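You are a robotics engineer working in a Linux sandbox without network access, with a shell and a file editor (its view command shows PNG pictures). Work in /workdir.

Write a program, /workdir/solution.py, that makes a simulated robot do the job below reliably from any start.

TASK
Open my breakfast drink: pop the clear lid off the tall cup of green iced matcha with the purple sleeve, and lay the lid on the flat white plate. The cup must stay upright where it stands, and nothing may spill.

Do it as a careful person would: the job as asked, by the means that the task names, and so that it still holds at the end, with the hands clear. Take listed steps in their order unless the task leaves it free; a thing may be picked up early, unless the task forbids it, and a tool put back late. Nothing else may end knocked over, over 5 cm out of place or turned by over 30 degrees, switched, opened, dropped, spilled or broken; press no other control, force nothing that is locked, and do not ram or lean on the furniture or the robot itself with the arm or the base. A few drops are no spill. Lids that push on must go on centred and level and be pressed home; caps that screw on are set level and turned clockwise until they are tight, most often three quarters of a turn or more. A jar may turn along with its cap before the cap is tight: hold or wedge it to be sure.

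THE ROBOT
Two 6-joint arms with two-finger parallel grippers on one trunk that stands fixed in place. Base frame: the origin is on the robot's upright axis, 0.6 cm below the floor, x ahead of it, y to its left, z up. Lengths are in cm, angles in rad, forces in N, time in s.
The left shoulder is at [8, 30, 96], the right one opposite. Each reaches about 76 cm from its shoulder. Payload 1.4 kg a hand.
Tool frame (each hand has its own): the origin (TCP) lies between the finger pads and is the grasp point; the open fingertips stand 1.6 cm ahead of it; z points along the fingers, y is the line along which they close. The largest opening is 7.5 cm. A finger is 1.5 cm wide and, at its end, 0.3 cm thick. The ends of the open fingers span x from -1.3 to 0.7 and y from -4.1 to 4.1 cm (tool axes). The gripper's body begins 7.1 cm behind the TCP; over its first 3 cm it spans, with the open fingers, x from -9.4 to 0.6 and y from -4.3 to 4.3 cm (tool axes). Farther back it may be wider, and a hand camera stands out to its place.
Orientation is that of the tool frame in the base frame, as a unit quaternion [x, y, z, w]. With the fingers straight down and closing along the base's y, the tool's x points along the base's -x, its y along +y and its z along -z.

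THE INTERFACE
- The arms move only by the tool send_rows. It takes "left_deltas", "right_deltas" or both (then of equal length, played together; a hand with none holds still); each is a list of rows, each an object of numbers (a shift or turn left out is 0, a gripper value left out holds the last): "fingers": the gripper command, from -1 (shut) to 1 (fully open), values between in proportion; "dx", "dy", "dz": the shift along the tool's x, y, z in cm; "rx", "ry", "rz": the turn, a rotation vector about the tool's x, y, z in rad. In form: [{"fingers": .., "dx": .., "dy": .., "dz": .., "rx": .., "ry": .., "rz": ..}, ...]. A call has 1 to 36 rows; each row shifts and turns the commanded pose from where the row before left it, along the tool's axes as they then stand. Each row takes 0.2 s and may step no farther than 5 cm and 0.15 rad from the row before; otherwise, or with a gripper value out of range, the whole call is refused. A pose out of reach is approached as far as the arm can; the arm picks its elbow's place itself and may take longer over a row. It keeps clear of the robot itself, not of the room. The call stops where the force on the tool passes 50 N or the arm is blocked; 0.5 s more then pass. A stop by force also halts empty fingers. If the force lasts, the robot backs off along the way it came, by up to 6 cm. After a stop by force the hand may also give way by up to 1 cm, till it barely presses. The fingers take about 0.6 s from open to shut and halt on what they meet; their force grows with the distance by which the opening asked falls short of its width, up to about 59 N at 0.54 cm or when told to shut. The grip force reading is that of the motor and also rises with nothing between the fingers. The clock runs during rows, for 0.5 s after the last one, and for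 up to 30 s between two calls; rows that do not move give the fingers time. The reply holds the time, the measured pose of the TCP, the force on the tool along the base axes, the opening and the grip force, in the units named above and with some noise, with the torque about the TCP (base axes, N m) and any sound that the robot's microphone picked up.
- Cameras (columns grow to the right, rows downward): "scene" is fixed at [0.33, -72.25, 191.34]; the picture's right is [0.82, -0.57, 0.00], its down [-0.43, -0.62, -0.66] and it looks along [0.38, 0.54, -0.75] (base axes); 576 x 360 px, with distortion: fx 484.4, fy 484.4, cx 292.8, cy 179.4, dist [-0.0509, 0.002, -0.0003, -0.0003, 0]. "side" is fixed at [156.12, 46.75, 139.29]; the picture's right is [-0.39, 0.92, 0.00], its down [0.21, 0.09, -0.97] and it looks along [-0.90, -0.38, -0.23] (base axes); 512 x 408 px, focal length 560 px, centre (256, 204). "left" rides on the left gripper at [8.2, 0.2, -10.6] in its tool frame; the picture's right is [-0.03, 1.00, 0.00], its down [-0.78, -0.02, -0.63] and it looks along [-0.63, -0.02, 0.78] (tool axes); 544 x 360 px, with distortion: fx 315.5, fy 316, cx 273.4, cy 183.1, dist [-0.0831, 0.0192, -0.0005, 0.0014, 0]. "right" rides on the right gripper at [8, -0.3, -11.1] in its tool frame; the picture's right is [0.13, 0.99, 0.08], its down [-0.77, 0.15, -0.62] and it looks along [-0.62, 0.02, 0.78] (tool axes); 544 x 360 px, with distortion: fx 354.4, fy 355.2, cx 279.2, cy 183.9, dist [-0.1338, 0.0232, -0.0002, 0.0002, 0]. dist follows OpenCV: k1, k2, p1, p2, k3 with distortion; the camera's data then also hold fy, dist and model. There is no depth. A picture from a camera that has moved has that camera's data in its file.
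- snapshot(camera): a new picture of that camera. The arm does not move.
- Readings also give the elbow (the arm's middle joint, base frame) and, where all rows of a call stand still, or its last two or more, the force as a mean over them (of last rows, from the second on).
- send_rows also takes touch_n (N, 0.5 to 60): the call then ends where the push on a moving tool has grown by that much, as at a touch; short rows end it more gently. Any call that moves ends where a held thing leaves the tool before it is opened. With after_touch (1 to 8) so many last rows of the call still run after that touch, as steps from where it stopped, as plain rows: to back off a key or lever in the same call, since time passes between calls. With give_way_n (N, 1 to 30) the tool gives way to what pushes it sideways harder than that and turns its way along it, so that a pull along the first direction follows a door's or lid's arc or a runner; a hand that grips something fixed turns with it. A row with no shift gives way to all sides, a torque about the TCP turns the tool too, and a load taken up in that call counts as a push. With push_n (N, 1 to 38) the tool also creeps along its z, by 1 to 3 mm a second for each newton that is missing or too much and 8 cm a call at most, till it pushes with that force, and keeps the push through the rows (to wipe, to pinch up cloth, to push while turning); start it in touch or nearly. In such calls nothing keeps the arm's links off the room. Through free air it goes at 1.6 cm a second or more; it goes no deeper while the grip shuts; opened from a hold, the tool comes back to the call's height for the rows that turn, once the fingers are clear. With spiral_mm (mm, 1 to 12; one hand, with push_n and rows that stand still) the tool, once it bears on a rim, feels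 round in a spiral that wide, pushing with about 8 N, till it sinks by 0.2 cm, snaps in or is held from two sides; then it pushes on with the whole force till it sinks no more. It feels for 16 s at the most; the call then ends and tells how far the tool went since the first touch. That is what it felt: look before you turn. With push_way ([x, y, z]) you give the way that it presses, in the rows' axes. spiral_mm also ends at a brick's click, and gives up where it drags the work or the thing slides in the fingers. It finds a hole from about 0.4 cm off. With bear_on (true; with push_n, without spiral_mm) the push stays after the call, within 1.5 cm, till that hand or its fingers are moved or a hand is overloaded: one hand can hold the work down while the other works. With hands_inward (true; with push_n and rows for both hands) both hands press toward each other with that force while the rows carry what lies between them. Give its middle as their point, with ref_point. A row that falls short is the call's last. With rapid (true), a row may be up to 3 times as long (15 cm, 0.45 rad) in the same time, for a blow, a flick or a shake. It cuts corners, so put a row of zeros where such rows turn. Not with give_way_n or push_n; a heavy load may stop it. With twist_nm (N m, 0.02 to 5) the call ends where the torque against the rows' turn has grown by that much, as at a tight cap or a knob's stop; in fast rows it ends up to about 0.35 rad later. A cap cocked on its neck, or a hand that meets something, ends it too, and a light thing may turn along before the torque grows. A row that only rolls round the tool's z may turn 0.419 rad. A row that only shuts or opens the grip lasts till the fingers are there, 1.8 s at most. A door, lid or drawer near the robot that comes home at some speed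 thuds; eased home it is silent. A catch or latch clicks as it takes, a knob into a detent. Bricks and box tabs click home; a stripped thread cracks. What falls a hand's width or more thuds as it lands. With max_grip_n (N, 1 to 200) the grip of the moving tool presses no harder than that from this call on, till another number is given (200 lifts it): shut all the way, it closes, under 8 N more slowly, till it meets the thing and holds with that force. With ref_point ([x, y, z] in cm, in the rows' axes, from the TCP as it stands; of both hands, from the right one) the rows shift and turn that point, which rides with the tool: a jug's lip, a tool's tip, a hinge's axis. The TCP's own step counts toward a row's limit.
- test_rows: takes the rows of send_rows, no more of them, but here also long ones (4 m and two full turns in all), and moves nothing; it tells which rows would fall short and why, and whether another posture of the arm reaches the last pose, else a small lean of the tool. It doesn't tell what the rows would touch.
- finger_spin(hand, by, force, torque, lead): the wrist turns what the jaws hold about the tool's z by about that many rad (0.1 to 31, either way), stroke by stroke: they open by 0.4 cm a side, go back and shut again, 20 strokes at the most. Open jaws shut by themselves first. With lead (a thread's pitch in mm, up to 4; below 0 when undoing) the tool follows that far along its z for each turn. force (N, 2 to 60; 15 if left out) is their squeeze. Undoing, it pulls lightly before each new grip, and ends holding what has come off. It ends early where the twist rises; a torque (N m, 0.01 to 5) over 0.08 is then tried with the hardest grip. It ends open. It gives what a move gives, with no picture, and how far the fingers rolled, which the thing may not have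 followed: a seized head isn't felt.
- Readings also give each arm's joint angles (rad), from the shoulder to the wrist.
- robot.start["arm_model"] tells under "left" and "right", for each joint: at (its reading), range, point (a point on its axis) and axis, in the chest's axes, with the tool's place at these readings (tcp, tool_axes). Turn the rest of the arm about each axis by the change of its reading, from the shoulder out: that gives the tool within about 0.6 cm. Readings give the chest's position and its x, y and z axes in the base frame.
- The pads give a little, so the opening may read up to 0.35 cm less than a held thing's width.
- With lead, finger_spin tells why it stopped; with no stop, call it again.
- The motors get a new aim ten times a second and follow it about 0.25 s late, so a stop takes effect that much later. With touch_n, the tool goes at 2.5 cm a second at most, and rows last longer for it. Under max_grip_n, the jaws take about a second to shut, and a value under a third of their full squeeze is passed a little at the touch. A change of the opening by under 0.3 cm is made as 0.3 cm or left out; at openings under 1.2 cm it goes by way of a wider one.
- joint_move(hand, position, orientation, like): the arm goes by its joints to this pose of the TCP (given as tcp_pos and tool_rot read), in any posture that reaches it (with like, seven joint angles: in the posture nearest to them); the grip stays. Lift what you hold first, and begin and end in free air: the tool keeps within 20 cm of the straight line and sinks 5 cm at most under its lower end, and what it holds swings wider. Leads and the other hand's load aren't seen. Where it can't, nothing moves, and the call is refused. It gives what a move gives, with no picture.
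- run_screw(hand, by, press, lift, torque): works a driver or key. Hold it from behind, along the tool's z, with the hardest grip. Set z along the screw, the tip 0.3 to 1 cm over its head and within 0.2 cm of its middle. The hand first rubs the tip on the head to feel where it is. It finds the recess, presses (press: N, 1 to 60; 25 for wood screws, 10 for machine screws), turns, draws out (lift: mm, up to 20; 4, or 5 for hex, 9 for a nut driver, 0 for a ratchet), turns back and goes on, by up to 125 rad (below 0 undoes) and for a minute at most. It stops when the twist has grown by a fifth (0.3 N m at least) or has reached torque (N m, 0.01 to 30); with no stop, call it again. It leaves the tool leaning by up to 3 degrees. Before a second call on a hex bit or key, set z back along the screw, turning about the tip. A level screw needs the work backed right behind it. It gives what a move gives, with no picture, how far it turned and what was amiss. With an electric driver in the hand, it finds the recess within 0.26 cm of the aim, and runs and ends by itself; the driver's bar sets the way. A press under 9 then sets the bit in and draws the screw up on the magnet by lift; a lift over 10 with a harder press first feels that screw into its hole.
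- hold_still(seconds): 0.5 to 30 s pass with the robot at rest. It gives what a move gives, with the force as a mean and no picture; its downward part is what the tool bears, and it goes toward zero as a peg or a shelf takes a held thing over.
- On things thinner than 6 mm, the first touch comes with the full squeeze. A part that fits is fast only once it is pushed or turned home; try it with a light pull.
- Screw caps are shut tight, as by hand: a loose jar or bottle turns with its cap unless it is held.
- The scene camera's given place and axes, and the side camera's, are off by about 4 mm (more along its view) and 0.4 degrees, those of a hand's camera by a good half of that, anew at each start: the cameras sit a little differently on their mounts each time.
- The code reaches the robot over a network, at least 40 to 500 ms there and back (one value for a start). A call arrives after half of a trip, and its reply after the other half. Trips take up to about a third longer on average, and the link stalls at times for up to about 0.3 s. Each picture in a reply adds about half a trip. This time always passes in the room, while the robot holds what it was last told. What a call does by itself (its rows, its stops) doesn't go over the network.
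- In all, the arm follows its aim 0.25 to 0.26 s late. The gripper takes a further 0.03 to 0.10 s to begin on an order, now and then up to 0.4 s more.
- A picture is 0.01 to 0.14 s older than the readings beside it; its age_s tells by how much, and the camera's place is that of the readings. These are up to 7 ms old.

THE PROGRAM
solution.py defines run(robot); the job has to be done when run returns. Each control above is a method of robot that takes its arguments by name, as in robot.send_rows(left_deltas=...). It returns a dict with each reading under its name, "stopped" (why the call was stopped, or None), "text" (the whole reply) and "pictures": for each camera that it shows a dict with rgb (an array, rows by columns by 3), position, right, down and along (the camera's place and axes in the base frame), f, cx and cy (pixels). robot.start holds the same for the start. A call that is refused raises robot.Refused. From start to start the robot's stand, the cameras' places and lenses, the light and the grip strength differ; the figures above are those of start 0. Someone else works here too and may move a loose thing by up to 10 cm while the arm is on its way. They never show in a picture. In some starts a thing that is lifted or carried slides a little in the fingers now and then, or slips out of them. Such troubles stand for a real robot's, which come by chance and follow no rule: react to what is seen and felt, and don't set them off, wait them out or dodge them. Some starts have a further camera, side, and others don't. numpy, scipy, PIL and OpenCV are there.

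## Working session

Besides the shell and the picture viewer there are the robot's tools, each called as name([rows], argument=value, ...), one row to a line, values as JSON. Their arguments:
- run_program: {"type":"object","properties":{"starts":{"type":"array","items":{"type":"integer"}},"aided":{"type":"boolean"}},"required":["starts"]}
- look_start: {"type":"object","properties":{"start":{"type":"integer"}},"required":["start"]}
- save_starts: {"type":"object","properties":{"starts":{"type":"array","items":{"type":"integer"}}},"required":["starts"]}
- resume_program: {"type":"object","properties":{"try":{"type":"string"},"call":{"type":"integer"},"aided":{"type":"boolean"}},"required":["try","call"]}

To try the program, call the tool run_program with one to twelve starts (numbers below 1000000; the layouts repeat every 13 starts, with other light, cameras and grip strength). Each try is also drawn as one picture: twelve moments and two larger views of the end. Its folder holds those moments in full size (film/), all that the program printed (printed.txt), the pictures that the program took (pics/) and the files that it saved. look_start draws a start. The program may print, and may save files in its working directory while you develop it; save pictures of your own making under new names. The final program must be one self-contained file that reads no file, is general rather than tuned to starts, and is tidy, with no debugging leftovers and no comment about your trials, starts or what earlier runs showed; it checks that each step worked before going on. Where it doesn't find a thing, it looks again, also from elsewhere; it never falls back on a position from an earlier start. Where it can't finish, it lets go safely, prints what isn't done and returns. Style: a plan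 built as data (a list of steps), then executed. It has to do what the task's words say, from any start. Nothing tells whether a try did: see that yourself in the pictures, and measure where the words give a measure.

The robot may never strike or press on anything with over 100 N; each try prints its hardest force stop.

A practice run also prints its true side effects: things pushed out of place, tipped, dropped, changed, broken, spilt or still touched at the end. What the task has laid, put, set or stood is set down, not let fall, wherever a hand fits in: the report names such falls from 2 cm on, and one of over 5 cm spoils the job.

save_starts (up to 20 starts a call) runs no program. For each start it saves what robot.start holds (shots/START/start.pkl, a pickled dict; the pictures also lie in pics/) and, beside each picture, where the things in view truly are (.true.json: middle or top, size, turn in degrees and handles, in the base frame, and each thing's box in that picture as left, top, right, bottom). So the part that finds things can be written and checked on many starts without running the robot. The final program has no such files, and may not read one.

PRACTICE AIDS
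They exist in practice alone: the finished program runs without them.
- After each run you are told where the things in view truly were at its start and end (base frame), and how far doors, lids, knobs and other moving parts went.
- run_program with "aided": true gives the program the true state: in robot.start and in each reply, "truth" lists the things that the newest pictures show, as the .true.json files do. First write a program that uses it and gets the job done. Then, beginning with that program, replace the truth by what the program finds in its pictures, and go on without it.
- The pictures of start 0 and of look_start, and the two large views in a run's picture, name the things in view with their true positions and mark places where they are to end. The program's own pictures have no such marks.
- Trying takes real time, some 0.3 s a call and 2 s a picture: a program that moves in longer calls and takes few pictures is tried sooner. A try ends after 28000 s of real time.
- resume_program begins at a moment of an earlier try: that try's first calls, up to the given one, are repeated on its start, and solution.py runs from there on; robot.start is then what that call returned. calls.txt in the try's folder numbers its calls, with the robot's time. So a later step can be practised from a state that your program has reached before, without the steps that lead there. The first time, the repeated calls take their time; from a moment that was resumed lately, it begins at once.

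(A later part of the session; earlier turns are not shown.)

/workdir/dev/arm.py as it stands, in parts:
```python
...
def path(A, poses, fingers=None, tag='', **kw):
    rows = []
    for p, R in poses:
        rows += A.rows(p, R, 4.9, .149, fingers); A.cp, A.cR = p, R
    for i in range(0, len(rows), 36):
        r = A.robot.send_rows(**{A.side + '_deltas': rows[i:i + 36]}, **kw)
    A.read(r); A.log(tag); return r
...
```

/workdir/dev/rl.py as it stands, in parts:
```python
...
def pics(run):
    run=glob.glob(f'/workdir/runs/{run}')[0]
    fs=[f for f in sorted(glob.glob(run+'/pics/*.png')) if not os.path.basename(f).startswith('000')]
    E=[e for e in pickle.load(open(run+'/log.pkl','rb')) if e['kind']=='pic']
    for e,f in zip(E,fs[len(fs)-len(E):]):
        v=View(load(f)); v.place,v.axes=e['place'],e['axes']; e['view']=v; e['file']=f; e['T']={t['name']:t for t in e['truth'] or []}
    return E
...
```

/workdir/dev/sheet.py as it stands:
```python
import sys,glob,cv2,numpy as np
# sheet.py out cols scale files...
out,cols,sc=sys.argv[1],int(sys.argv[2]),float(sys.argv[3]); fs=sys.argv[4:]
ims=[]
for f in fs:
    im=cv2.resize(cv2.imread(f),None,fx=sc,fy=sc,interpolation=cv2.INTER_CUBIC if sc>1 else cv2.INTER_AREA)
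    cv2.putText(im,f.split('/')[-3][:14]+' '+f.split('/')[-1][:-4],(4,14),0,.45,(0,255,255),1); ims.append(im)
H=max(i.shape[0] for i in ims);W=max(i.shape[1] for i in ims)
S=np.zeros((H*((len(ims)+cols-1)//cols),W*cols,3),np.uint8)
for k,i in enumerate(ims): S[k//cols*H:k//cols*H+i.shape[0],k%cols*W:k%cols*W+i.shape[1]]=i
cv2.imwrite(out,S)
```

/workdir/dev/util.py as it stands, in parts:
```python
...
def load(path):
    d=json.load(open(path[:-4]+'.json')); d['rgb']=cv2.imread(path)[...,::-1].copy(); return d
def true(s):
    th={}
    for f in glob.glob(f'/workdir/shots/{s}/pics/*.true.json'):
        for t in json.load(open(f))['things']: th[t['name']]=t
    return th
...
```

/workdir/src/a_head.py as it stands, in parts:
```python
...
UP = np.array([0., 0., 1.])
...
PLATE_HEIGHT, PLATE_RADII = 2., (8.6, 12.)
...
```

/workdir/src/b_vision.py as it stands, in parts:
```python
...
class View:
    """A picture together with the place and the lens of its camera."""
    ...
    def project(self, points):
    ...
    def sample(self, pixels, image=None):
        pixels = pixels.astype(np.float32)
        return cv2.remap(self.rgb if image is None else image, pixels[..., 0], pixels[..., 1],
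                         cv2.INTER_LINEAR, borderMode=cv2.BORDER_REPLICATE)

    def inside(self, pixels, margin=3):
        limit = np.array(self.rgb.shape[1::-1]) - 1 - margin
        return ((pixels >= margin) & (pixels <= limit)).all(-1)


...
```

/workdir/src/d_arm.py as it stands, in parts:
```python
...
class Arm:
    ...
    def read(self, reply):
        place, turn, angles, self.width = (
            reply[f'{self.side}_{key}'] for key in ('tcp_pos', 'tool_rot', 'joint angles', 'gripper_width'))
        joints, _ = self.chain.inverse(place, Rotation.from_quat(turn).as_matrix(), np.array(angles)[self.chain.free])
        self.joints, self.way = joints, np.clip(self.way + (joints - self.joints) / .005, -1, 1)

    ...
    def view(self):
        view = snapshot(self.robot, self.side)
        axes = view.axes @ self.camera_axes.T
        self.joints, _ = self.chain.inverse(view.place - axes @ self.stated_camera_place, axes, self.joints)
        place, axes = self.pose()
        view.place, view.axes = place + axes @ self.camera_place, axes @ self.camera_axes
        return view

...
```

```bash
cd /workdir/src; cat d_arm.py e_exp.py x_full.py z_debug.py
```

```text
# ---------------------------------------------------------------- moving

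class Chain:
    """Kinematics of one arm in the base frame."""

    def __init__(self, start, side):
        model = start['arm_model'][side]
        chest, origin = np.array(start['chest axes'], float), np.array(start['chest position'], float)
        limits = np.array(model['range'], float)
        self.free = limits[:, 1] > limits[:, 0]
        self.low, self.high = limits[self.free].T
        self.rest = np.array(model['at'])[self.free]
        self.points = np.array(model['point'])[self.free] @ chest + origin
        self.hinges = np.array(model['axis'])[self.free] @ chest
        self.tcp, self.axes = model['tcp'] @ chest + origin, (model['tool_axes'] @ chest).T
        upper_arm, forearm = np.diff(self.points[1:4], axis=0)
        self.low[2] = self.rest[2] - np.arccos(unit(upper_arm) @ unit(forearm)) + .2  # the elbow stays bent

    def forward(self, joints):
        """The tool's place and axes, and each joint's point and axis."""
        turn, shift, points, hinges = np.eye(3), np.zeros(3), [], []
        for point, hinge, angle in zip(self.points, self.hinges, joints - self.rest):
            points.append(turn @ point + shift)
            hinges.append(turn @ hinge)
            turn = turn @ cv2.Rodrigues(unit(hinge) * angle)[0]
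            shift = points[-1] - turn @ point
        return turn @ self.tcp + shift, turn @ self.axes, np.array(points), np.array(hinges)

    def inverse(self, place, axes, joints):
        """Joint angles for a pose, and by how much they miss it."""
        for _ in range(80):
            at, turned, points, hinges = self.forward(joints)
            miss = np.r_[place - at, 20 * turn_between(turned, axes)]
            if np.linalg.norm(miss) < .01:
                break
            slope = np.vstack([np.cross(hinges, at - points).T, 20 * hinges.T])
            step = np.linalg.solve(slope.T @ slope + .5 * np.eye(len(joints)), slope.T @ miss)
            joints = np.clip(joints + step * .3 / max(.3, np.abs(step).max()), self.low, self.high)
        return joints, np.linalg.norm(miss)


class Arm:
    """One soft arm. Its poses are the readings corrected by what its own camera has shown."""

    def __init__(self, robot, side):
        self.robot, self.side = robot, side
        self.chain = Chain(robot.start, side)
        self.shoulder = self.chain.points[0]
        self.offsets = np.zeros(len(self.chain.rest))
        self.cup = None  # the middle of the cup's foot, as this arm sees it
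        self.joints, self.way = self.chain.rest, 0  # `way` is the sense of each joint's last motion
        self.read(robot.start)
        self.command = self.joints
        view = View(robot.start['pictures'][side])
        place, axes = self.pose()
        self.camera_axes = axes.T @ view.axes
        self.camera_place = self.stated_camera_place = (view.place - place) @ axes

    def read(self, reply):
        place, turn, angles, self.width = (
            reply[f'{self.side}_{key}'] for key in ('tcp_pos', 'tool_rot', 'joint angles', 'gripper_width'))
        joints, _ = self.chain.inverse(place, Rotation.from_quat(turn).as_matrix(), np.array(angles)[self.chain.free])
        self.joints, self.way = joints, np.clip(self.way + (joints - self.joints) / .005, -1, 1)

    def pose(self):
        return self.chain.forward(self.joints + self.offsets)[:2]

    def nearest(self, place, axes):
        """Joint readings for a pose and their miss, sought from the middle of the wrist's roll."""
        joints, miss = self.chain.inverse(place, axes, np.r_[self.joints[:-1], 0])
        return joints - self.offsets, miss

    def reaches(self, place, axes):
        joints, miss = self.nearest(place, axes)
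        return miss < .1 and np.minimum(joints - self.chain.low, self.chain.high - joints).min() > .05

    def solve(self, place, axes):
        joints, miss = self.nearest(place, axes)
        if miss > 1:
            raise Trouble(f'the {self.side} arm cannot reach')
        return joints

    def rows(self, path, opening=None):
        """The rows that take the command along a path of joint angles."""
        rows = []
        for joints in path:
            (here, axes), (there, turned) = (self.chain.forward(q)[:2] for q in (self.command, joints))
            values = np.r_[(there - here) @ axes, turn_between(axes, turned) @ axes]
            rows.append(dict(zip(('dx', 'dy', 'dz', 'rx', 'ry', 'rz'), values.tolist())))
            if opening is not None:
                rows[-1]['fingers'] = float(opening / 3.75 - 1)
            self.command = joints
        return rows

    def send(self, path, opening=None, **options):
        for first in range(0, len(path), 36):
            play({self: self.rows(path[first:first + 36], opening)}, **options)

    def fingers(self, opening, **options):
        self.send([self.command], opening, **options)

    def swing(self, place, axes, opening=None, step=3.):
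        """Go to a pose in free air by the shortest way of the joints."""
        goal = self.solve(place, axes)
        poses = [self.chain.forward(q) for q in np.linspace(self.command, goal, 11)]
        pace = max(max(np.linalg.norm(b[0] - a[0]) / step, np.linalg.norm(turn_between(a[1], b[1])) / .13)
                   for a, b in zip(poses, poses[1:]))
        self.send(np.linspace(self.command, goal, int(10 * pace) + 2)[1:], opening)

    def line(self, place, axes, opening=None, step=1., settle=0):
        """Go straight to a pose, then make up for sag and friction `settle` times at most."""
        here, turned = self.pose()
        turn = turn_between(turned, axes)
        count = int(max(np.linalg.norm(place - here) / step, np.linalg.norm(turn) / .1)) + 1
        path = [self.solve(here + (place - here) * part, Rotation.from_rotvec(turn * part).as_matrix() @ turned)
                for part in np.arange(1, count + 1) / count]
        lead = self.command - self.joints + JOINT_DRAG * (np.tanh((path[-1] - self.joints) / .01) - self.way)
        self.send([joints + lead for joints in path], opening)
        for _ in range(settle):
            if np.linalg.norm(place - self.pose()[0]) > .1:
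                self.send([self.command + np.clip(.8 * (path[-1] - self.joints), -.02, .02)])

    def shift(self, by, **options):
        place, axes = self.pose()
        self.line(place + by, axes, **options)

    def strain(self, force, point):
        """How far the command must lead the soft joints for the hand to push with `force` at `point`."""
        _, _, points, hinges = self.chain.forward(self.joints + self.offsets)
        return np.cross(hinges, point - points) @ force / JOINT_STIFFNESS

    def view(self):
        view = snapshot(self.robot, self.side)
        axes = view.axes @ self.camera_axes.T
        self.joints, _ = self.chain.inverse(view.place - axes @ self.stated_camera_place, axes, self.joints)
        place, axes = self.pose()
        view.place, view.axes = place + axes @ self.camera_place, axes @ self.camera_axes
        return view

    def first_in_reach(self, poses):
        for pose in poses:
            if self.reaches(*pose):
                return pose
        raise Trouble(f'the {self.side} arm cannot reach')

    def viewpoint(self, target, distance, yaw, pitch, roll):
        """A pose in reach, near the one asked for, whose camera has `target` just beyond the fingers."""
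        ray = self.camera_axes @ unit([0, -.12, 1])
        direct = bearing(target - self.shoulder)
        options = [(tool_axes(way, pitch - flatter, roll), distance + farther)
                   for farther in (0, 4, 8, 12) for flatter in (0, .1, .2) for way in (yaw, direct)]
        return self.first_in_reach((target - axes @ (far * ray + self.camera_place), axes) for axes, far in options)


def snapshot(robot, camera):
    return View(robot.snapshot(camera=camera)['pictures'][camera])


def play(moves, **options):
    """Play the rows of one arm or of both; returns the reply's text."""
    robot = next(iter(moves)).robot
    reply = robot.send_rows(**{f'{arm.side}_deltas': rows for arm, rows in moves.items()}, **options)
    fault = reply['stopped'] or ('out of reach' in reply['text'] and 'a pose was out of reach')
    for arm in moves:
        arm.read(reply)
        if fault:
            arm.command = arm.joints
    if fault:
        raise Trouble(fault)
    return reply['text']


def facing(base, back, height, yaw, pitch, roll):
    """The pose that points at the upright line through `base` from `back` before it."""
    return base + UP * height - back * heading(yaw), tool_axes(yaw, pitch, roll)


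class Job:
    def __init__(self, robot):
        self.robot = robot
        self.left, self.right = Arm(robot, 'left'), Arm(robot, 'right'); self.size, self.doubt = 1., .025
    def rest(self, arm): return np.r_[40, 1.08 * arm.shoulder[1], 120], tool_axes(0, .1)
    def raise_arms(self):
        for arm in (self.left, self.right):
            arm.shift(UP * max(0, 99 - arm.pose()[0][2]), step=4)
            arm.swing(*self.rest(arm), opening=7.5)
            opened = arm.view(); arm.fingers(0)
            seat = camera_seat(opened, arm.view(), arm.camera_place, arm.camera_axes)
            dbg('seat', seat, arm.camera_place)
            if seat is not None: arm.camera_place = seat
            else: print('NO SEAT')
    def find_cup(self):
        fits = [fit_cup(View(p)) for c, p in self.robot.start['pictures'].items() if c in ('scene',)]
        self.cup = np.mean([f.middle for f in fits if f], 0) - SLEEVE_MIDDLE * UP
        self.b = bearing(self.cup - self.left.shoulder) - .1; self.a = self.b + 1.5
    def sight(self, arm, yaw, views):
        looks = []; arm.cup = self.cup
        for height, distance, pitch, roll in views:
            arm.swing(*arm.viewpoint(arm.cup + height * UP, distance, yaw, pitch, roll), opening=0)
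            view = arm.view(); fit = fit_cup(view)
            if not fit or not fit.exact: print('poor look', arm.side, bool(fit))
            if not fit: continue
            axes = arm.pose()[1]
            looks.append((arm.joints, (fit.middle - view.place) @ axes, fit.axis @ axes))
            def misses(x):
                out = [x[:6] / JOINT_PLAY, [(x[9] - self.size) / self.doubt]]
                for joints, middle, axis in looks:
                    place, axes = arm.chain.forward(joints + x[:6])[:2]
                    out += [(place + axes @ (arm.camera_place + x[9] * middle) - x[6:9]) / .25, (axes @ axis)[:2] / .008]
                return np.concatenate(out)
            s = least_squares(misses, np.r_[arm.offsets, fit.middle, self.size])
            arm.offsets = s.x[:6]; arm.cup = s.x[6:9] - SLEEVE_MIDDLE * s.x[9] * UP
            dbg('     offs', np.degrees(arm.offsets).round(1), 'res', np.abs(s.fun).max().round(1), arm.cup, s.x[9].round(3))
        self.size, self.doubt = s.x[9], .012; self.cup = arm.cup
        print(f"size {self.size:.3f} ({TRUE['iced matcha cup']['size'][2] / 15:.3f}) res {np.abs(s.fun).max():.1f}", end='; ')
    def track(self, arm):
        v = arm.view(); mid = SLEEVE_MIDDLE * self.size * UP
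        for guess in (arm.cup + mid, None):
            f = fit_cup(v, self.size, guess)
            if f and f.exact:
                if np.linalg.norm(f.middle - mid - arm.cup) > 1: print('cup moved', arm.side, f.middle - mid - arm.cup)
                arm.cup = f.middle - mid; return f
        raise Trouble('no fit ' + arm.side)
    def over_plate(self, h, pitch): return facing(self.plate - 3 * heading(self.c + QUARTER), 10, h, self.c, pitch, QUARTER)
    def survey(self):
        L = self.left; T = TRUE
        self.plate = L.cup + (np.array(T['side plate']['centre']) - T['iced matcha cup']['centre']) * [1, 1, 0]
        self.c = bearing(self.plate - L.shoulder)
        L.swing(*L.viewpoint(self.plate, 36, self.c + .3, .9, QUARTER), opening=0); L.view()
        L.swing(*facing(L.cup, 18, 22, self.b, .3, QUARTER), opening=2.4)
    def hold(self):
        R = self.right; a = self.a; ph = np.radians(20)
        h = 1.8 - (tool_axes(a, ph) @ R.camera_place)[2]
        R.swing(*facing(R.cup, 9, 8, a, ph, 0), opening=7.5); self.track(R)
        R.line(*facing(R.cup, 5.5, h, a, ph, 0), settle=1); self.track(R)
        R.line(*facing(R.cup, 4.2, h, a, ph, 0), step=.5, settle=2)
        R.line(*facing(R.cup, 2.8 + 7 * (self.size - 1), h, a, ph, 0), step=.4, settle=1)
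        R.fingers(0, max_grip_n=GRIP)
        print('hold', R.width)
    def pinch(self):
        L = self.left; b = self.b
        def rim(): f = self.track(L); return f.middle + (14.9 - SLEEVE_MIDDLE) * self.size * f.axis
        def radius(): return (c - L.pose()[0]) @ heading(b) - 1.6
        c = L.cup + 14.9 * self.size * UP
        L.swing(*facing(c, 11, 0, b, 0, QUARTER)); L.line(*facing(c, 8.5, 0, b, 0, QUARTER)); c = rim()
        L.line(*facing(c, 7.7, 0, b, 0, QUARTER), step=.5, settle=2)
        r = 4.87 * self.size + .32; known = False
        for i in range(6):
            L.line(*facing(c, r + 1.6, 0, b, 0, QUARTER), step=.4, settle=1 * (i == 0))
            L.fingers(0, max_grip_n=45); c = rim(); w = L.width
            print(f'aim {r:.2f} r {radius():.2f} w {w} t', TRUE['iced matcha cup']['tilt'], end='; ')
            if w < .4: r = min(r, radius() - .3)
            elif w > .86: r = radius() + (w - .74) / 2.2; known = True
            elif w < .66 and radius() > r + (.12 if known else -.1): r = r if known else min(r, radius() - .1)
            else: break
            if i < 5: L.fingers(2.2)
    def pop(self):
        L, R = self.left, self.right; b = self.b
        dl = L.strain(UP, L.cup - 5 * heading(b)); dr = R.strain(-UP, R.cup - 3 * heading(b))
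        self.easy = R.command; z0 = L.pose()[0][2]; rise = []; W = []
        R.send([R.command + dr])
        for i in range(30):
            t = play({L: L.rows([L.command + dl * k * .5 for k in (1, 2)]), R: R.rows([R.command + dr * k * .4 for k in (1, 2)])})
            rise.append(L.pose()[0][2] - z0); W.append(L.width)
            if rise[-1] > 2.5: break
        print('\npull', i + 1, 'pop' in t, W[-3:], np.round(rise[-2:], 1), end=' ')
        R.send(np.linspace(R.command, self.easy, i // 2 + 3)[1:])
        L.shift(UP * max(0, z0 + 8 - L.pose()[0][2]))
        L.view(); print('lid t', TRUE['sip lid']['tilt'], 'cup t', TRUE['iced matcha cup']['tilt'], 'w', R.width)
        if L.width < .2 or 'pop' not in t: raise Trouble('lost')
    def lay(self):
        L, R = self.left, self.right; c = self.c
        L.swing(*L.viewpoint(self.plate + 5 * UP, 32, c + .3, .5, QUARTER), step=2); L.view()
        def at(h):
            pitch = np.interp(h, (3.6, 7), (.3, .15)); back = np.sqrt(10.2 ** 2 - (min(h, 6.5) - 1) ** 2) - LID_RADIUS + .5
            p, A = facing(self.plate, back, h, c, pitch, QUARTER)
            return p - 1.6 * A[:, 2], A
        L.swing(*at(10), step=2); L.view(); print('over t', TRUE['sip lid']['tilt'], end=' ')
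        for h in (7, 5.5, 4.5, 3.7):
            L.line(*at(h), step=.5)
        L.view()
        print('laid', L.width, TRUE['sip lid']['foot_top_z'], TRUE['sip lid']['tilt'], TRUE['side plate']['foot_top_z'])
        L.fingers(1.5)
        L.shift(-3 * heading(c) + 2 * UP, step=1)
        L.shift(8 * UP)
        L.swing(*L.viewpoint(self.plate, 36, c + .3, .9, QUARTER), opening=0); L.view()
    def release(self):
        R = self.right
        R.fingers(7.5); R.shift(-3 * heading(self.a), step=1); R.shift(-8 * heading(self.a) + 6 * UP); R.view()
GRIP = 30
def run(robot):
    j = Job(robot)
    try:
        j.raise_arms(); j.find_cup()
        j.sight(j.left, j.b, [(16, 32, .3, -QUARTER), (11, 30, .7, 0), (13, 28, .3, QUARTER)]); j.survey()
        j.sight(j.right, j.a - .4, [(16, 32, .3, -QUARTER), (13, 30, .3, QUARTER), (11, 28, .7, 0)])
        j.hold(); save(j); j.pinch(); j.pop(); j.lay()
    except Trouble as t: print('Trouble', t)
    try: j.release()
    except Trouble as t: print('Trouble', t)
    _dump()


# ---- debug
import pickle, sys
np.set_printoptions(precision=2, suppress=True, linewidth=200)
LOG = []
_out = open('dbg.txt', 'w')
def dbg(*a): print(*a, file=_out, flush=True)
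TRUE = {}
def _note(r):
    T = {t['name']: t for t in r.get('truth', [])}; TRUE.update(T)
    return ' '.join(f"{n}{T[k]['centre']}t{T[k]['tilt']}" for n, k in (('cup', 'iced matcha cup'), ('lid', 'sip lid'), ('pl', 'side plate')) if k in T).replace(', ', ',')
def _where():
    f = sys._getframe(); names = []
    while f:
        if type(f.f_locals.get('self')).__name__ == 'Job' or f.f_code.co_name == 'run': names.append(f.f_code.co_name)
        f = f.f_back
    return '/'.join(n for n in names[::-1] if n != 'run')
def _dump(): pickle.dump(LOG, open('log.pkl', 'wb'))
_read = Arm.read
def _r(self, reply):
    _read(self, reply)
    if not hasattr(self, 'command'): _note(reply); return
    p, R = self.pose(); cp = self.chain.forward(self.command + self.offsets)[0]
    ex = [l for l in reply['text'].split('\n') if not l.startswith(('left_', 'right_', 'time', 'chest')) and 'joints allow' not in l]
    dbg(f"{reply['time']:.1f} {self.side[0]} {_where()} p{p} e{p - cp} pit{-np.degrees(np.arcsin(np.clip(R[2, 2], -1, 1))):.0f} F{np.round(reply[self.side + '_ft_force'])} w{self.width} g{reply[self.side + '_grip_force']}", ex or '')
    LOG.append(dict(kind='move', side=self.side, where=_where(), q=self.joints, cq=self.command, r={k: v for k, v in reply.items() if k != 'pictures'}))
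Arm.read = _r
def snapshot(robot, camera):
    r = robot.snapshot(camera=camera); v = View(r['pictures'][camera]); v.cam = camera
    dbg('  pic', sum(e['kind'] == 'pic' for e in LOG), camera, _where(), _note(r))
    LOG.append(dict(kind='pic', cam=camera, where=_where(), truth=r.get('truth'), place=v.place, axes=v.axes)); _dump()
    return v
_view = Arm.view
def _v(self):
    v = _view(self); LOG[-1].update(place=v.place, axes=v.axes, q=self.joints, offs=self.offsets, cup=self.cup, cp=self.camera_place, ca=self.camera_axes, width=self.width); _dump()
    return v
Arm.view = _v
_fit = fit_cup
def fit_cup(view, *a, **k):
    f = _fit(view, *a, **k)
    dbg('     cup', f and f"{f.middle - SLEEVE_MIDDLE * UP} lean{np.degrees(f.axis[:2]).round(1)} {f.exact}")
    return f
def save(j):
    def arm(a): return {**{k: v for k, v in a.__dict__.items() if k != 'robot'}, 'chain': a.chain.__dict__}
    pickle.dump(({k: arm(v) if isinstance(v, Arm) else v for k, v in j.__dict__.items() if k != 'robot'}, TRUE), open('state.pkl', 'wb'))
def restore(robot):
    import base64
    best = None
    for s in STATES:
        d, T = pickle.loads(base64.b64decode(s)); j = Job.__new__(Job); j.__dict__.update(d, robot=robot)
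        for n in ('left', 'right'):
            a = Arm.__new__(Arm); a.__dict__.update(d[n], robot=robot); a.chain = Chain.__new__(Chain); a.chain.__dict__.update(d[n]['chain']); setattr(j, n, a)
        e = sum(np.linalg.norm(a.chain.forward(a.joints)[0] - robot.start[a.side + '_tcp_pos']) for a in (j.left, j.right))
        if best is None or e < best[0]: best = e, j, T
    TRUE.update(best[2]); return best[1]
```

```bash
cd /workdir; cat runs/017_start7/printed.txt | tail -20; grep -n "pinch" runs/017_start7/dbg.txt | cut -c1-260; grep seat runs/017_start*/dbg.txt; cat dev/rl.py dev/t18.py dev/util.py
```

```text
size 0.975 (0.980) res 1.0; size 0.975 (0.980) res 0.9; hold 6.57
aim 5.07 r 5.57 w 0.0 t 1; aim 5.07 r 5.55 w 0.0 t 1; Trouble a pose was out of reach
52:57.9 l pinch p[ 48.4   -9.47 104.58] e[0.08 0.06 0.8 ] pit-0 F[0. 1. 3.] w2.39 g0.1 
53:59.2 l pinch p[ 49.96 -11.2  103.53] e[-0.15  0.2   0.46] pit-0 F[-4.  5.  2.] w2.39 g0.0 
54:  pic 13 left pinch/rim/track cup[55.8,-17.3,96.7]t0 lid[55.8,-17.3,104.3]t0 pl[50.9,7.5,90.4]t0
56:61.1 l pinch p[ 50.59 -12.21 103.86] e[0.06 0.26 0.52] pit0 F[-3.  4. -0.] w2.39 g0.1 
57:62.1 l pinch p[ 50.37 -12.41 103.86] e[0.07 0.18 0.58] pit0 F[ 1. -0.  1.] w2.39 g0.0 
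58:63.1 l pinch p[ 50.34 -12.46 103.96] e[0.1  0.09 0.73] pit-0 F[-0. -0.  1.] w2.39 g0.1 
59:64.4 l pinch p[ 50.94 -12.79 103.26] e[-0.01  0.4   0.43] pit1 F[-7.  8. -1.] w2.39 g0.1 
60:65.3 l pinch p[ 50.92 -13.   103.29] e[-0.06  0.46  0.04] pit1 F[-5.  6.  3.] w2.39 g0.0 
61:66.8 l pinch p[ 51.03 -13.04 104.18] e[0.04 0.42 0.93] pit-1 F[-6.  4.  0.] w0.0 g0.2 
62:  pic 14 left pinch/rim/track cup[56.0,-17.5,96.8]t1 lid[56.1,-17.7,104.4]t1 pl[50.9,7.5,90.4]t0
64:68.9 l pinch p[ 51.04 -12.94 105.11] e[0.06 0.52 1.86] pit-3 F[-1.  0. -0.] w2.19 g0.1 
65:70.5 l pinch p[ 51.27 -13.47 104.97] e[0.13 0.55 3.25] pit-1 F[-9.  9.  2.] w2.17 g0.1 
66:72.0 l pinch p[ 51.32 -13.47 104.04] e[0.18 0.55 2.32] pit1 F[-4.  6.  2.] w0.0 g21.9 
67:  pic 15 left pinch/rim/track cup[56.2,-18.0,96.8]t1 lid[56.3,-18.1,104.4]t1 pl[50.9,7.5,90.4]t0
69:74.6 l pinch p[ 51.39 -13.3  105.02] e[0.25 0.72 3.3 ] pit-1 F[-1.  1.  1.] w2.19 g0.1 ["left hand out of reach, approached as far as the arm can: row 1 (row 1: the arm can't take that pose from this posture; short by 0.0 cm and 0.07 rad)"]
runs/017_start2/dbg.txt:seat [  7.97   1.15 -11.1 ] [  7.78   1.15 -10.96]
runs/017_start2/dbg.txt:seat [  7.84  -0.2  -10.62] [  7.8   -0.51 -10.59]
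runs/017_start4/dbg.txt:seat [  7.73   0.75 -11.17] [  7.82   0.88 -11.12]
runs/017_start4/dbg.txt:seat [  8.97  -1.03 -11.25] [  8.88  -1.25 -11.15]
runs/017_start7/dbg.txt:seat [  7.89   0.73 -10.76] [  8.06   0.67 -11.09]
runs/017_start7/dbg.txt:seat [  7.81  -0.15 -10.85] [  7.82  -0.44 -10.84]
runs/017_start9/dbg.txt:seat [  8.78   1.29 -11.58] [  8.67   1.38 -11.31]
runs/017_start9/dbg.txt:seat [  7.78  -0.44 -10.81] [  7.87  -0.69 -10.88]
import sys,os,glob,pickle; sys.path[:0]=['/workdir/dev']
from util import load,true,ring
for f in ('a_head','b_vision','c_plate','d_arm'): exec(open(f'/workdir/src/{f}.py').read().replace('#DBG','globals()["LOC"]=dict(locals())'))
np.set_printoptions(precision=2,suppress=True,linewidth=200)
def pics(run):
    run=glob.glob(f'/workdir/runs/{run}')[0]
    fs=[f for f in sorted(glob.glob(run+'/pics/*.png')) if not os.path.basename(f).startswith('000')]
    E=[e for e in pickle.load(open(run+'/log.pkl','rb')) if e['kind']=='pic']
    for e,f in zip(E,fs[len(fs)-len(E):]):
        v=View(load(f)); v.place,v.axes=e['place'],e['axes']; e['view']=v; e['file']=f; e['T']={t['name']:t for t in e['truth'] or []}
    return E
def show(v,sc=2,gamma=.6): return cv2.resize((255*(v.rgb[...,::-1]/255)**gamma).astype(np.uint8),None,fx=sc,fy=sc,interpolation=cv2.INTER_CUBIC)
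def dots(im,px,c,sc=2,r=1):
    for p in px:
        if np.isfinite(p).all(): cv2.circle(im,tuple(int(round((a+.5)*sc-.5)) for a in np.clip(p,-999,9999)),r,c,-1)
exec(open('/workdir/dev/rl.py').read())
ims=[]
for a in sys.argv[1:]:
    run,i=a.split(':');e=pics(run)[int(i)];v=e['view'];LOC=None;f=fit_cup(v);print(a,f, np.degrees(e['offs']))
    im=show(v,3)
    if LOC:
        st=LOC['state'];p=LOC['pose'](st);print(LOC['seen'],np.degrees(LOC['found']).round(1) if 'found' in LOC else '')
        dots(im,LOC['edges'],(0,0,255),3,2);dots(im,LOC['corners'],(0,0,255),3,2);dots(im,sleeve_outline(*p)[0],(0,255,0),3);dots(im,on_sleeve(*p,LOC['angles']+st[5],CHEQUER_HEIGHT),(0,255,0),3)
    c=v.project(f.middle if f else e['cup']+SLEEVE_MIDDLE*UP)*3
    ims.append(cv2.getRectSubPix(im,(520,520),tuple(np.clip(c,260,[1370,820]))))
while len(ims)%3: ims.append(ims[0]*0)
cv2.imwrite('/workdir/v/a.png',np.vstack([np.hstack(ims[i:i+3]) for i in range(0,len(ims),3)]))
import json,glob,cv2,numpy as np
def load(path):
    d=json.load(open(path[:-4]+'.json')); d['rgb']=cv2.imread(path)[...,::-1].copy(); return d
def true(s):
    th={}
    for f in glob.glob(f'/workdir/shots/{s}/pics/*.true.json'):
        for t in json.load(open(f))['things']: th[t['name']]=t
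    return th
def ring(foot,axis,z,r,n=90):
    e1=np.cross(axis,[1,0,0]);e1/=np.linalg.norm(e1);e2=np.cross(axis,e1);p=np.linspace(0,2*np.pi,n)
    return foot+z*axis+r*(np.outer(np.cos(p),e1)+np.outer(np.sin(p),e2))
def draw(v,f,size=1.,sc=3,rings=((14.4,5.25),(0,3.1),(16.2,4.1))):
    im=cv2.resize(v.rgb[...,::-1].astype(np.uint8),None,fx=sc,fy=sc,interpolation=cv2.INTER_CUBIC)
    def dot(p,c,r=1): cv2.circle(im,tuple(int(round((a+.5)*sc-.5)) for a in p),r,c,-1)
    if f:
        for e,g in zip(f['edges'],f['good']):
            if np.isfinite(e[0]): dot(e,(0,255,0) if g else (0,0,255),2)
        for z,r in rings:
            for p in v.project(ring(f['foot'],f['axis'],z*size,r*size)): dot(p,(255,255,0))
    return im
```

```bash
cd /workdir; cat > dev/t30.py <<'E'
exec(open('/workdir/dev/rl.py').read())
for run in sys.argv[1:]:
    L=pickle.load(open(f'/workdir/runs/{run}/log.pkl','rb'))
    print(run)
    for e in L:
        if e['kind']=='move' and e['side']=='left' and e['where'].startswith(('pinch','survey')):
            print(e['r']['time'],e['where'],e['q'].round(3),e['cq'].round(3),np.array(e['r']['left_joint angles']))
E
python3 dev/t30.py 017_start7 | cut -c1-200; python3 dev/t30.py 017_start2 017_start4 017_start9 | awk 'NR%6==1' | cut -c1-200; python3 - <<'E'
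import pickle
s=pickle.load(open('/workdir/shots/7/start.pkl','rb'))
print(s['arm_model']['left'])
E
```

```text
017_start7
28.2 survey [ 0.45 -0.12  1.84  0.73  1.74 -1.38] [ 0.44 -0.13  1.85  0.74  1.74 -1.38] [ 0.45 -0.12  0.    1.84  0.74  1.74 -1.38]
31.2 survey [ 0.82  0.03  1.93 -0.11  1.56 -1.6 ] [ 0.82  0.03  1.94 -0.13  1.55 -1.6 ] [ 0.82  0.03  0.    1.93 -0.12  1.56 -1.59]
57.9 pinch [ 0.82  0.46  2.01 -0.93  1.56 -1.6 ] [ 0.82  0.47  2.02 -0.94  1.56 -1.59] [ 0.82  0.46  0.    2.   -0.93  1.56 -1.6 ]
59.2 pinch [ 0.82  0.55  1.9  -0.92  1.56 -1.59] [ 0.82  0.56  1.89 -0.9   1.56 -1.58] [ 0.82  0.55  0.    1.9  -0.92  1.56 -1.59]
61.1 pinch [ 0.83  0.57  1.84 -0.87  1.56 -1.59] [ 0.83  0.59  1.83 -0.86  1.57 -1.59] [ 0.83  0.57  0.    1.84 -0.86  1.57 -1.59]
62.1 pinch [ 0.83  0.57  1.84 -0.87  1.57 -1.59] [ 0.84  0.59  1.84 -0.87  1.58 -1.59] [ 0.83  0.57  0.    1.84 -0.87  1.57 -1.59]
63.1 pinch [ 0.83  0.58  1.84 -0.88  1.57 -1.59] [ 0.84  0.59  1.84 -0.88  1.57 -1.59] [ 0.83  0.58  0.    1.84 -0.88  1.57 -1.59]
64.4 pinch [ 0.83  0.6   1.8  -0.85  1.57 -1.59] [ 0.83  0.62  1.79 -0.84  1.56 -1.6 ] [ 0.83  0.6   0.    1.8  -0.85  1.57 -1.59]
65.3 pinch [ 0.83  0.61  1.8  -0.85  1.57 -1.59] [ 0.83  0.62  1.78 -0.85  1.56 -1.6 ] [ 0.83  0.61  0.    1.8  -0.85  1.57 -1.59]
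66.8 pinch [ 0.83  0.61  1.79 -0.87  1.58 -1.6 ] [ 0.83  0.62  1.78 -0.85  1.56 -1.6 ] [ 0.83  0.61  0.    1.79 -0.87  1.57 -1.6 ]
68.9 pinch [ 0.83  0.61  1.79 -0.91  1.58 -1.6 ] [ 0.83  0.62  1.78 -0.85  1.56 -1.6 ] [ 0.83  0.61  0.    1.79 -0.91  1.58 -1.6 ]
70.5 pinch [ 0.83  0.61  1.75 -0.84  1.57 -1.6 ] [ 0.83  0.64  1.75 -0.77  1.55 -1.58] [ 0.83  0.61  0.    1.75 -0.84  1.57 -1.6 ]
72.0 pinch [ 0.83  0.61  1.75 -0.81  1.57 -1.59] [ 0.83  0.64  1.75 -0.77  1.55 -1.58] [ 0.83  0.61  0.    1.75 -0.81  1.57 -1.59]
74.6 pinch [ 0.83  0.6   1.75 -0.84  1.57 -1.59] [ 0.83  0.64  1.75 -0.77  1.55 -1.58] [ 0.83  0.61  0.    1.75 -0.84  1.57 -1.59]
017_start2
69.0 pinch [ 0.79  0.83  1.31 -0.64  1.56 -1.51] [ 0.79  0.85  1.3  -0.63  1.57 -1.51] [ 0.79  0.83  0.    1.31 -0.64  1.57 -1.51]
26.3 survey [ 0.24  0.06  1.48  0.95  1.79 -1.34] [ 0.24  0.07  1.46  0.95  1.79 -1.34] [ 0.24  0.07  0.    1.48  0.95  1.78 -1.34]
60.7 pinch [ 0.57  0.54  1.67 -0.66  1.5  -1.61] [ 0.57  0.56  1.66 -0.67  1.5  -1.61] [ 0.57  0.54  0.    1.67 -0.66  1.5  -1.61]
72.7 pinch [ 0.57  0.58  1.62 -0.65  1.5  -1.62] [ 0.58  0.59  1.61 -0.64  1.51 -1.61] [ 0.57  0.58  0.    1.62 -0.65  1.5  -1.62]
82.0 pinch [ 0.57  0.57  1.63 -0.66  1.51 -1.61] [ 0.57  0.58  1.63 -0.63  1.51 -1.61] [ 0.57  0.57  0.    1.63 -0.66  1.51 -1.61]
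53.1 pinch [ 0.53  0.31  2.04 -0.79  1.47 -1.51] [ 0.53  0.32  2.02 -0.78  1.48 -1.5 ] [ 0.53  0.31  0.    2.04 -0.79  1.47 -1.51]
63.3 pinch [ 0.53  0.34  1.99 -0.8   1.47 -1.51] [ 0.53  0.35  1.98 -0.78  1.47 -1.51] [ 0.53  0.34  0.    1.99 -0.79  1.48 -1.51]
79.2 pinch [ 0.53  0.33  1.99 -0.78  1.48 -1.51] [ 0.53  0.34  1.99 -0.78  1.47 -1.5 ] [ 0.53  0.33  0.    1.99 -0.78  1.48 -1.51]
{'at': [-0.00419, 0.08325, 0.0, 1.52734, 1.53013, 1.56434, -0.00541], 'range': [[-2.58309, 3.01942], [-1.53589, 2.05949], [0.0, 0.0], [0.03491, 3.05433], [-1.53589, 1.53589], [0.03491, 3.10669], [-2.05949, 2.05949]], 'point': [[6.0, 30.0, -4.09], [8.0, 30.01, 0.0], [8.0, 30.01, 0.0], [10.2, 30.01, 26.31], [34.92, 30.12, 31.33], [38.87, 30.13, 23.93], [34.92, 30.1, 20.4]], 'axis': [[0.0, 0.0, -1.0], [-0.0041, 1.0, 0.0], [0.0, 0.0, 0.0], [-0.0041, 1.0, 0.0], [-0.0041, 1.0, 0.0], [1.0, 0.0041, 0.0008], [-0.0009, 0.0065, 1.0]], 'slides': [False, False, False, False, False, False, False], 'tcp': [30.54, 30.02, 7.29], 'tool_axes': [[-1.0, 0.0013, -0.0009], [0.0013, 1.0, -0.0065], [0.0009, -0.0065, -1.0]]}
```

```bash
cd /workdir; cat > dev/t31.py <<'E'
exec(open('/workdir/dev/rl.py').read())
ims=[]
for run in sorted(glob.glob('/workdir/runs/01[2347]_start*')):
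    try: E=pics(os.path.basename(run))
    except Exception as e: print(run,e); continue
    for i,e in enumerate(E):
        if e['where'].startswith('survey'):
            print(os.path.basename(run),i,e['T'].get('side plate',{}).get('centre'))
            ims.append(cv2.resize(e['view'].rgb[...,::-1].astype(np.uint8),None,fx=.7,fy=.7,interpolation=cv2.INTER_AREA))
ims=ims[-16:]
while len(ims)%4: ims.append(ims[0]*0)
cv2.imwrite('/workdir/v/a.png',np.vstack([np.hstack(ims[i:i+4]) for i in range(0,len(ims),4)]))
E
python3 dev/t31.py; python3 dev/sheet.py v/b.png 4 0.68 $(for s in 0 1 2 3 4 5 6 7 8 9 10 11 12 15 17 19; do echo shots/$s/pics/000_scene.png; done)
```

```text
012_start13 7 [57.5, 7.2, 92.9]
013_start13 7 [57.5, 7.2, 92.9]
013_start2 7 [60.4, 4.0, 91.4]
013_start7 7 [50.9, 7.5, 90.4]
014_start2 7 [60.4, 4.0, 91.4]
017_start2 7 [60.4, 4.0, 91.4]
017_start4 7 [59.8, 20.0, 94.5]
017_start7 7 [50.9, 7.5, 90.4]
017_start9 7 [52.1, 24.5, 94.4]
```

View /workdir/v/a.png

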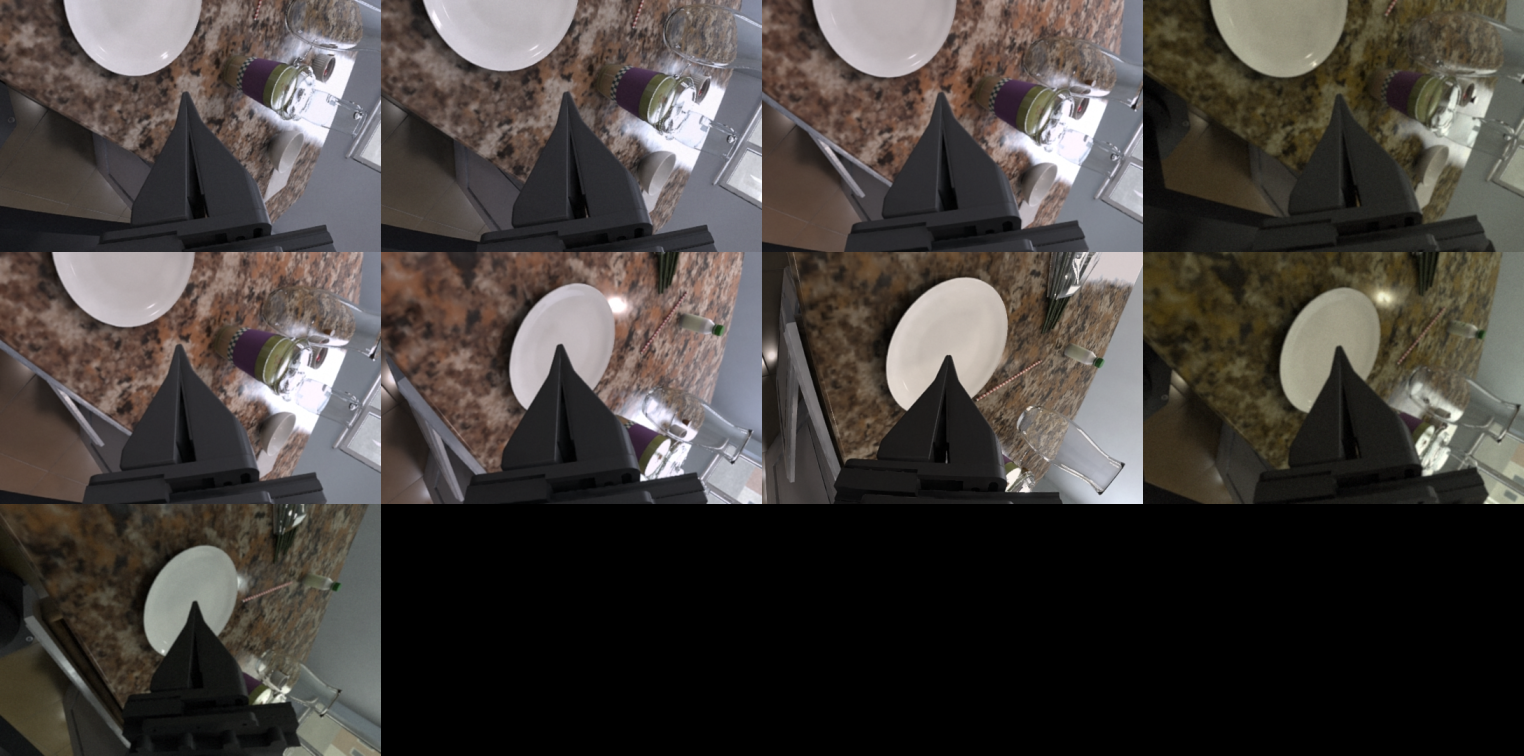

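View /workdir/v/b.png

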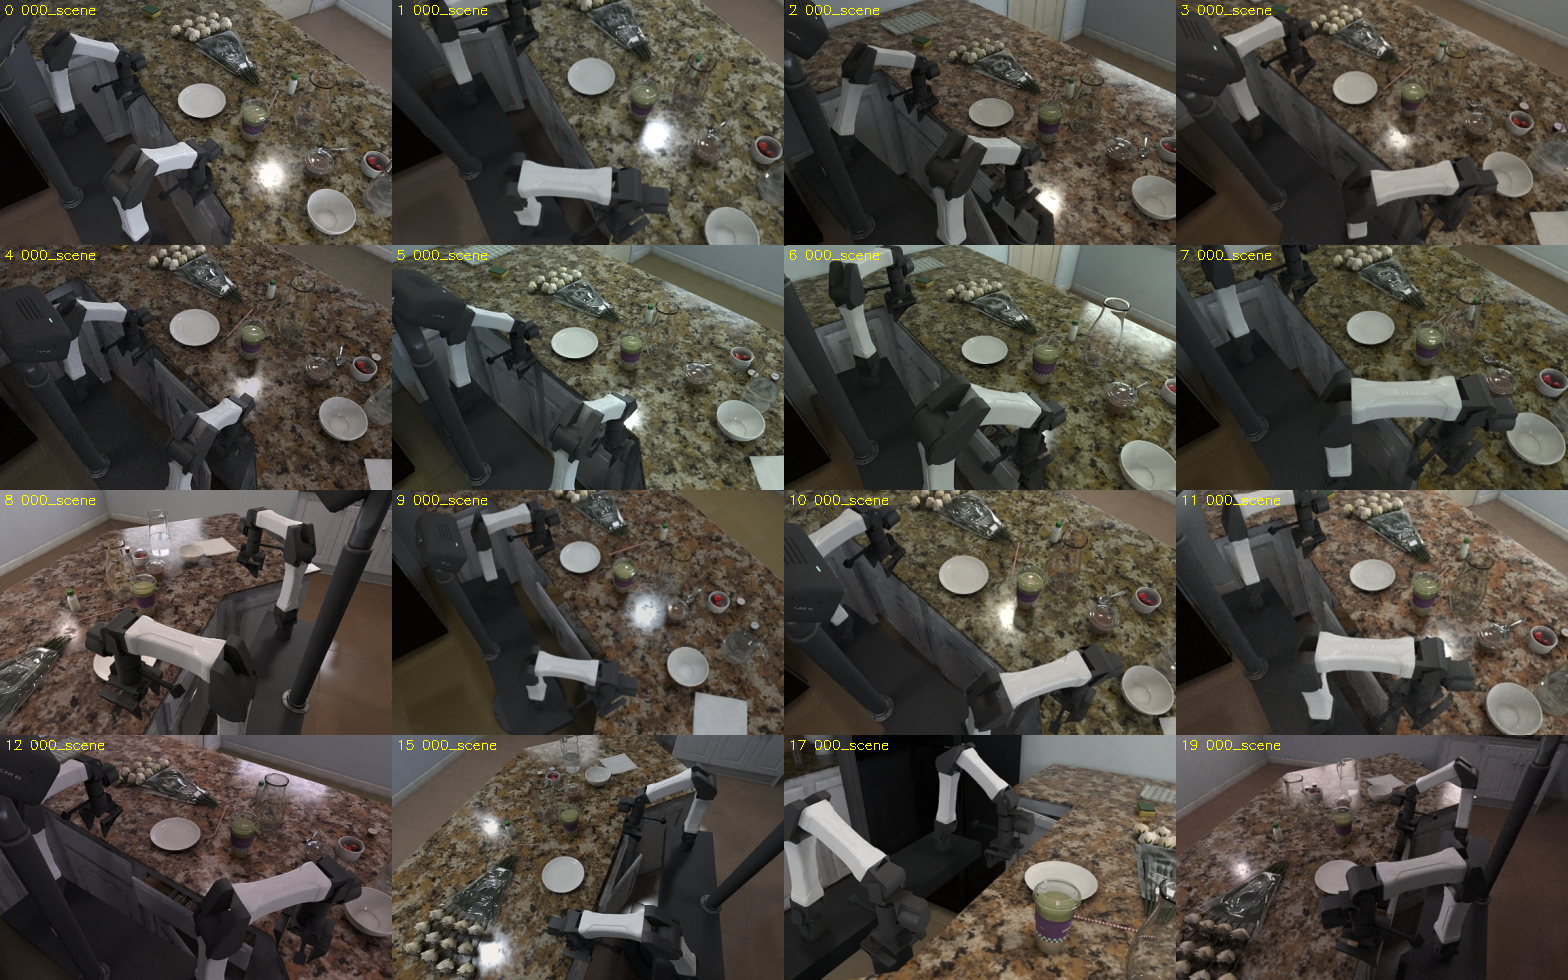

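```bash
cd /workdir; cat > src/c_plate.py <<'E'
Circle = namedtuple('Circle', 'score centre radius')


def top_view(view, around, reach, cell):
    """The level plane through `around` as the camera sees it: points, colours, and where it is in view."""
    steps = np.arange(-reach, reach, cell)
    points = around + np.stack([*np.meshgrid(steps, steps), np.zeros((len(steps),) * 2)], -1)
    pixels = view.project(points)
    return points, view.sample(pixels), view.inside(pixels)


def fit_plate(view, around, reach, cell=.25):
    """The flat white plate on the counter within `reach` of `around`, or None."""
    points, rgb, seen = top_view(view, around + PLATE_HEIGHT * UP, reach + PLATE_RADII[1], cell)
    white = cv2.GaussianBlur(np.log(rgb.min(2) + 8), (0, 0), .8)
    slopes = np.gradient(white)
    steep = np.hypot(*slopes)
    edges = [slope * seen / (steep + .08) for slope in slopes]
    plain = (cv2.blur(steep, (5, 5)) < .03) & seen & (white > np.log(np.median(view.rgb.min(2)) + 8) + .3)
    offsets = np.mgrid[-52:53, -52:53] * cell
    distance = np.hypot(*offsets) + 1e-6
    best = Circle(0, None, None)
    for radius in np.arange(*PLATE_RADII, cell):
        rim, inner = np.exp(-((distance - radius) / cell) ** 2), np.abs(distance - radius + 2.5) < 1
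        outline = -sum(cv2.filter2D(edge, -1, rim / rim.sum() * offset / distance, borderType=cv2.BORDER_CONSTANT)
                       for edge, offset in zip(edges, offsets))
        score = outline * np.sqrt(np.abs(cv2.filter2D(plain.astype(np.float32), -1, inner / inner.sum())))
        if score.max() > best.score:
            best = Circle(score.max(), points.reshape(-1, 3)[score.argmax()] - PLATE_HEIGHT * UP, radius)
    #DBG
    return best


E
cat > dev/t32.py <<'E'
exec(open('/workdir/dev/rl.py').read())
import time
for s in range(20):
    T=true(s); P=T['side plate']; C=T['iced matcha cup']; foot=np.r_[C['centre'][:2],C['foot_top_z'][0]]
    for cam in ('scene','side'):
        f=f'/workdir/shots/{s}/pics/000_{cam}.png'
        if not os.path.exists(f): continue
        v=View(load(f)); t=time.time(); b=fit_plate(v,foot,45); t=time.time()-t
        o=fit_plate(v,foot+[0,-45,0],25)
        print(s,cam,f'{b.score:.2f}',(b.centre-P['centre'])[:2].round(1),round(b.radius-P['size'][0]/2,1),f'other {o.score:.2f} {o.radius}',end=' | ')
    print(f'{t:.1f}')
for run in sorted(glob.glob('/workdir/runs/01[47]_start*')):
    T={}
    for i,e in enumerate(pics(os.path.basename(run))):
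        T.update(e['T'])
        if e['cam']=='left' and e['where'].startswith(('survey','lay')):
            P=T['side plate'];want=e['cup']+(np.array(P['centre'])-T['iced matcha cup']['centre'])*[1,1,0]
            b=fit_plate(e['view'],want,14)
            print(os.path.basename(run),i,e['where'],f'{b.score:.2f}',b.centre is not None and ((b.centre-want)[:2].round(1),round(b.radius-P['size'][0]/2,1)))
E
python3 dev/t32.py
```

```text
0 scene 0.82 [-0.7 -0.1] 0.0 other 0.30 8.6 | 0 side 0.80 [ 1.  -0.1] 0.0 other 0.13 8.85 | 0.3
1 scene 0.75 [0.2 0.7] 0.0 other 0.28 8.6 | 1 side 0.71 [0.2 0.2] -0.2 other 0.05 10.1 | 0.3
2 scene 0.78 [-0.1 -1.2] 0.0 other 0.37 8.6 | 2 side 0.78 [-0.1  0.3] 0.0 other 0.06 8.6 | 0.3
3 scene 0.78 [-0.6  1. ] 0.2 other 0.57 8.85 | 3 side 0.37 [ 0.1 -0.2] -0.2 other 0.05 8.6 | 0.3
4 scene 0.79 [0.  0.8] 0.2 other 0.75 8.6 | 4 side 0.42 [0.5 0.5] 0.2 other 0.32 9.35 | 0.3
5 scene 0.79 [-0.5  0.8] 0.0 other 0.62 8.6 | 5 side 0.48 [0.2 1.8] 0.3 other 0.19 8.85 | 0.3
6 scene 0.79 [0.6 0.9] 0.0 other 0.31 8.6 | 6 side 0.79 [-0.1 -0.3] 0.0 other 0.06 8.6 | 0.3
7 scene 0.81 [-0.4 -0.1] 0.0 other 0.38 8.6 | 7 side 0.69 [-0.4 -0.3] 0.0 other 0.05 8.85 | 0.3
8 scene 0.26 [ -0.1 -11.2] -1.7 other 0.30 10.6 | 8 side 0.49 [-0.9 -1.2] 0.1 other 0.20 9.1 | 0.3
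9 scene 0.79 [-1.  -0.2] 0.2 other 0.78 8.6 | 9 side 0.80 [0.2 0.3] -0.1 other 0.30 9.1 | 0.3
10 scene 0.78 [-0.4  0.2] -0.1 other 0.32 8.6 | 10 side 0.46 [-0.6 -1. ] -0.1 other 0.03 8.6 | 0.3
11 scene 0.76 [-0.2  1.1] 0.2 other 0.49 8.6 | 11 side 0.76 [ 0.8 -0.2] 0.0 other 0.16 8.6 | 0.3
12 scene 0.75 [0.1 0.6] 0.0 other 0.28 8.85 | 12 side 0.76 [-0.6 -0.7] 0.2 other 0.15 8.6 | 0.3
13 scene 0.77 [-0.5 -0.4] 0.0 other 0.36 8.6 | 13 side 0.74 [-0.2  0.4] 0.0 other 0.07 8.85 | 0.3
14 scene 0.79 [-0.3  0.7] 0.0 other 0.17 8.85 | 14 side 0.60 [-0.5 -0.3] 0.0 other 0.05 8.85 | 0.3
15 scene 0.82 [ 0.1 -0.4] 0.0 other 0.42 8.6 | 15 side 0.77 [-0.6 -0.2] 0.2 other 0.09 9.35 | 0.3
16 scene 0.78 [ 1.4 -0.2] 0.2 other 0.72 8.85 | 16 side 0.53 [0.1 0. ] 0.0 other 0.09 10.1 | 0.3
17 scene 0.58 [-0.5 -1. ] -0.1 other 0.01 8.6 | 17 side 0.28 [ 0.5 -0.2] 0.4 other 0.16 11.6 | 0.3
18 scene 0.75 [-0.5 -0.2] 0.0 other 0.26 8.6 | 18 side 0.54 [ 0.  -0.2] -0.2 other 0.05 9.85 | 0.3
19 scene 0.45 [ 0.4 -0.1] -0.2 other 0.29 10.1 | 19 side 0.80 [-0.1 -0.3] 0.0 other 0.05 8.6 | 0.3
014_start2 7 survey 0.27 (array([-0.8,  0.2]), np.float64(-0.2))
017_start2 7 survey 0.41 (array([-1. ,  0.8]), np.float64(-0.2))
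017_start2 16 lay 0.29 (array([-0.5,  1.8]), np.float64(-0.5))
017_start2 17 lay 0.24 (array([-0.5,  1. ]), np.float64(-0.5))
017_start2 18 lay 0.12 (array([ 13. , -17.5]), np.float64(-0.5))
017_start2 19 lay 0.40 (array([-0.5,  1.5]), np.float64(-0.2))
017_start4 7 survey 0.55 (array([0. , 0.5]), np.float64(-0.1))
017_start4 19 lay 0.38 (array([-2.2,  2. ]), np.float64(-2.3))
017_start4 20 lay 0.00 False
017_start4 21 lay 0.12 (array([-2.2,  0.8]), np.float64(-2.3))
017_start4 22 lay 0.54 (array([-0.2,  0.8]), np.float64(-0.3))
017_start7 7 survey 0.53 (array([-0.2,  1. ]), np.float64(-0.2))
017_start9 7 survey 0.50 (array([-0.2,  0.5]), np.float64(-0.1))
017_start9 19 lay 0.37 (array([0. , 0.8]), np.float64(-0.1))
017_start9 20 lay 0.57 (array([0. , 0.2]), np.float64(-0.1))
017_start9 21 lay 0.17 (array([ 0.2, -0.2]), np.float64(0.2))
017_start9 22 lay 0.43 (array([0. , 0.8]), np.float64(-0.1))
```

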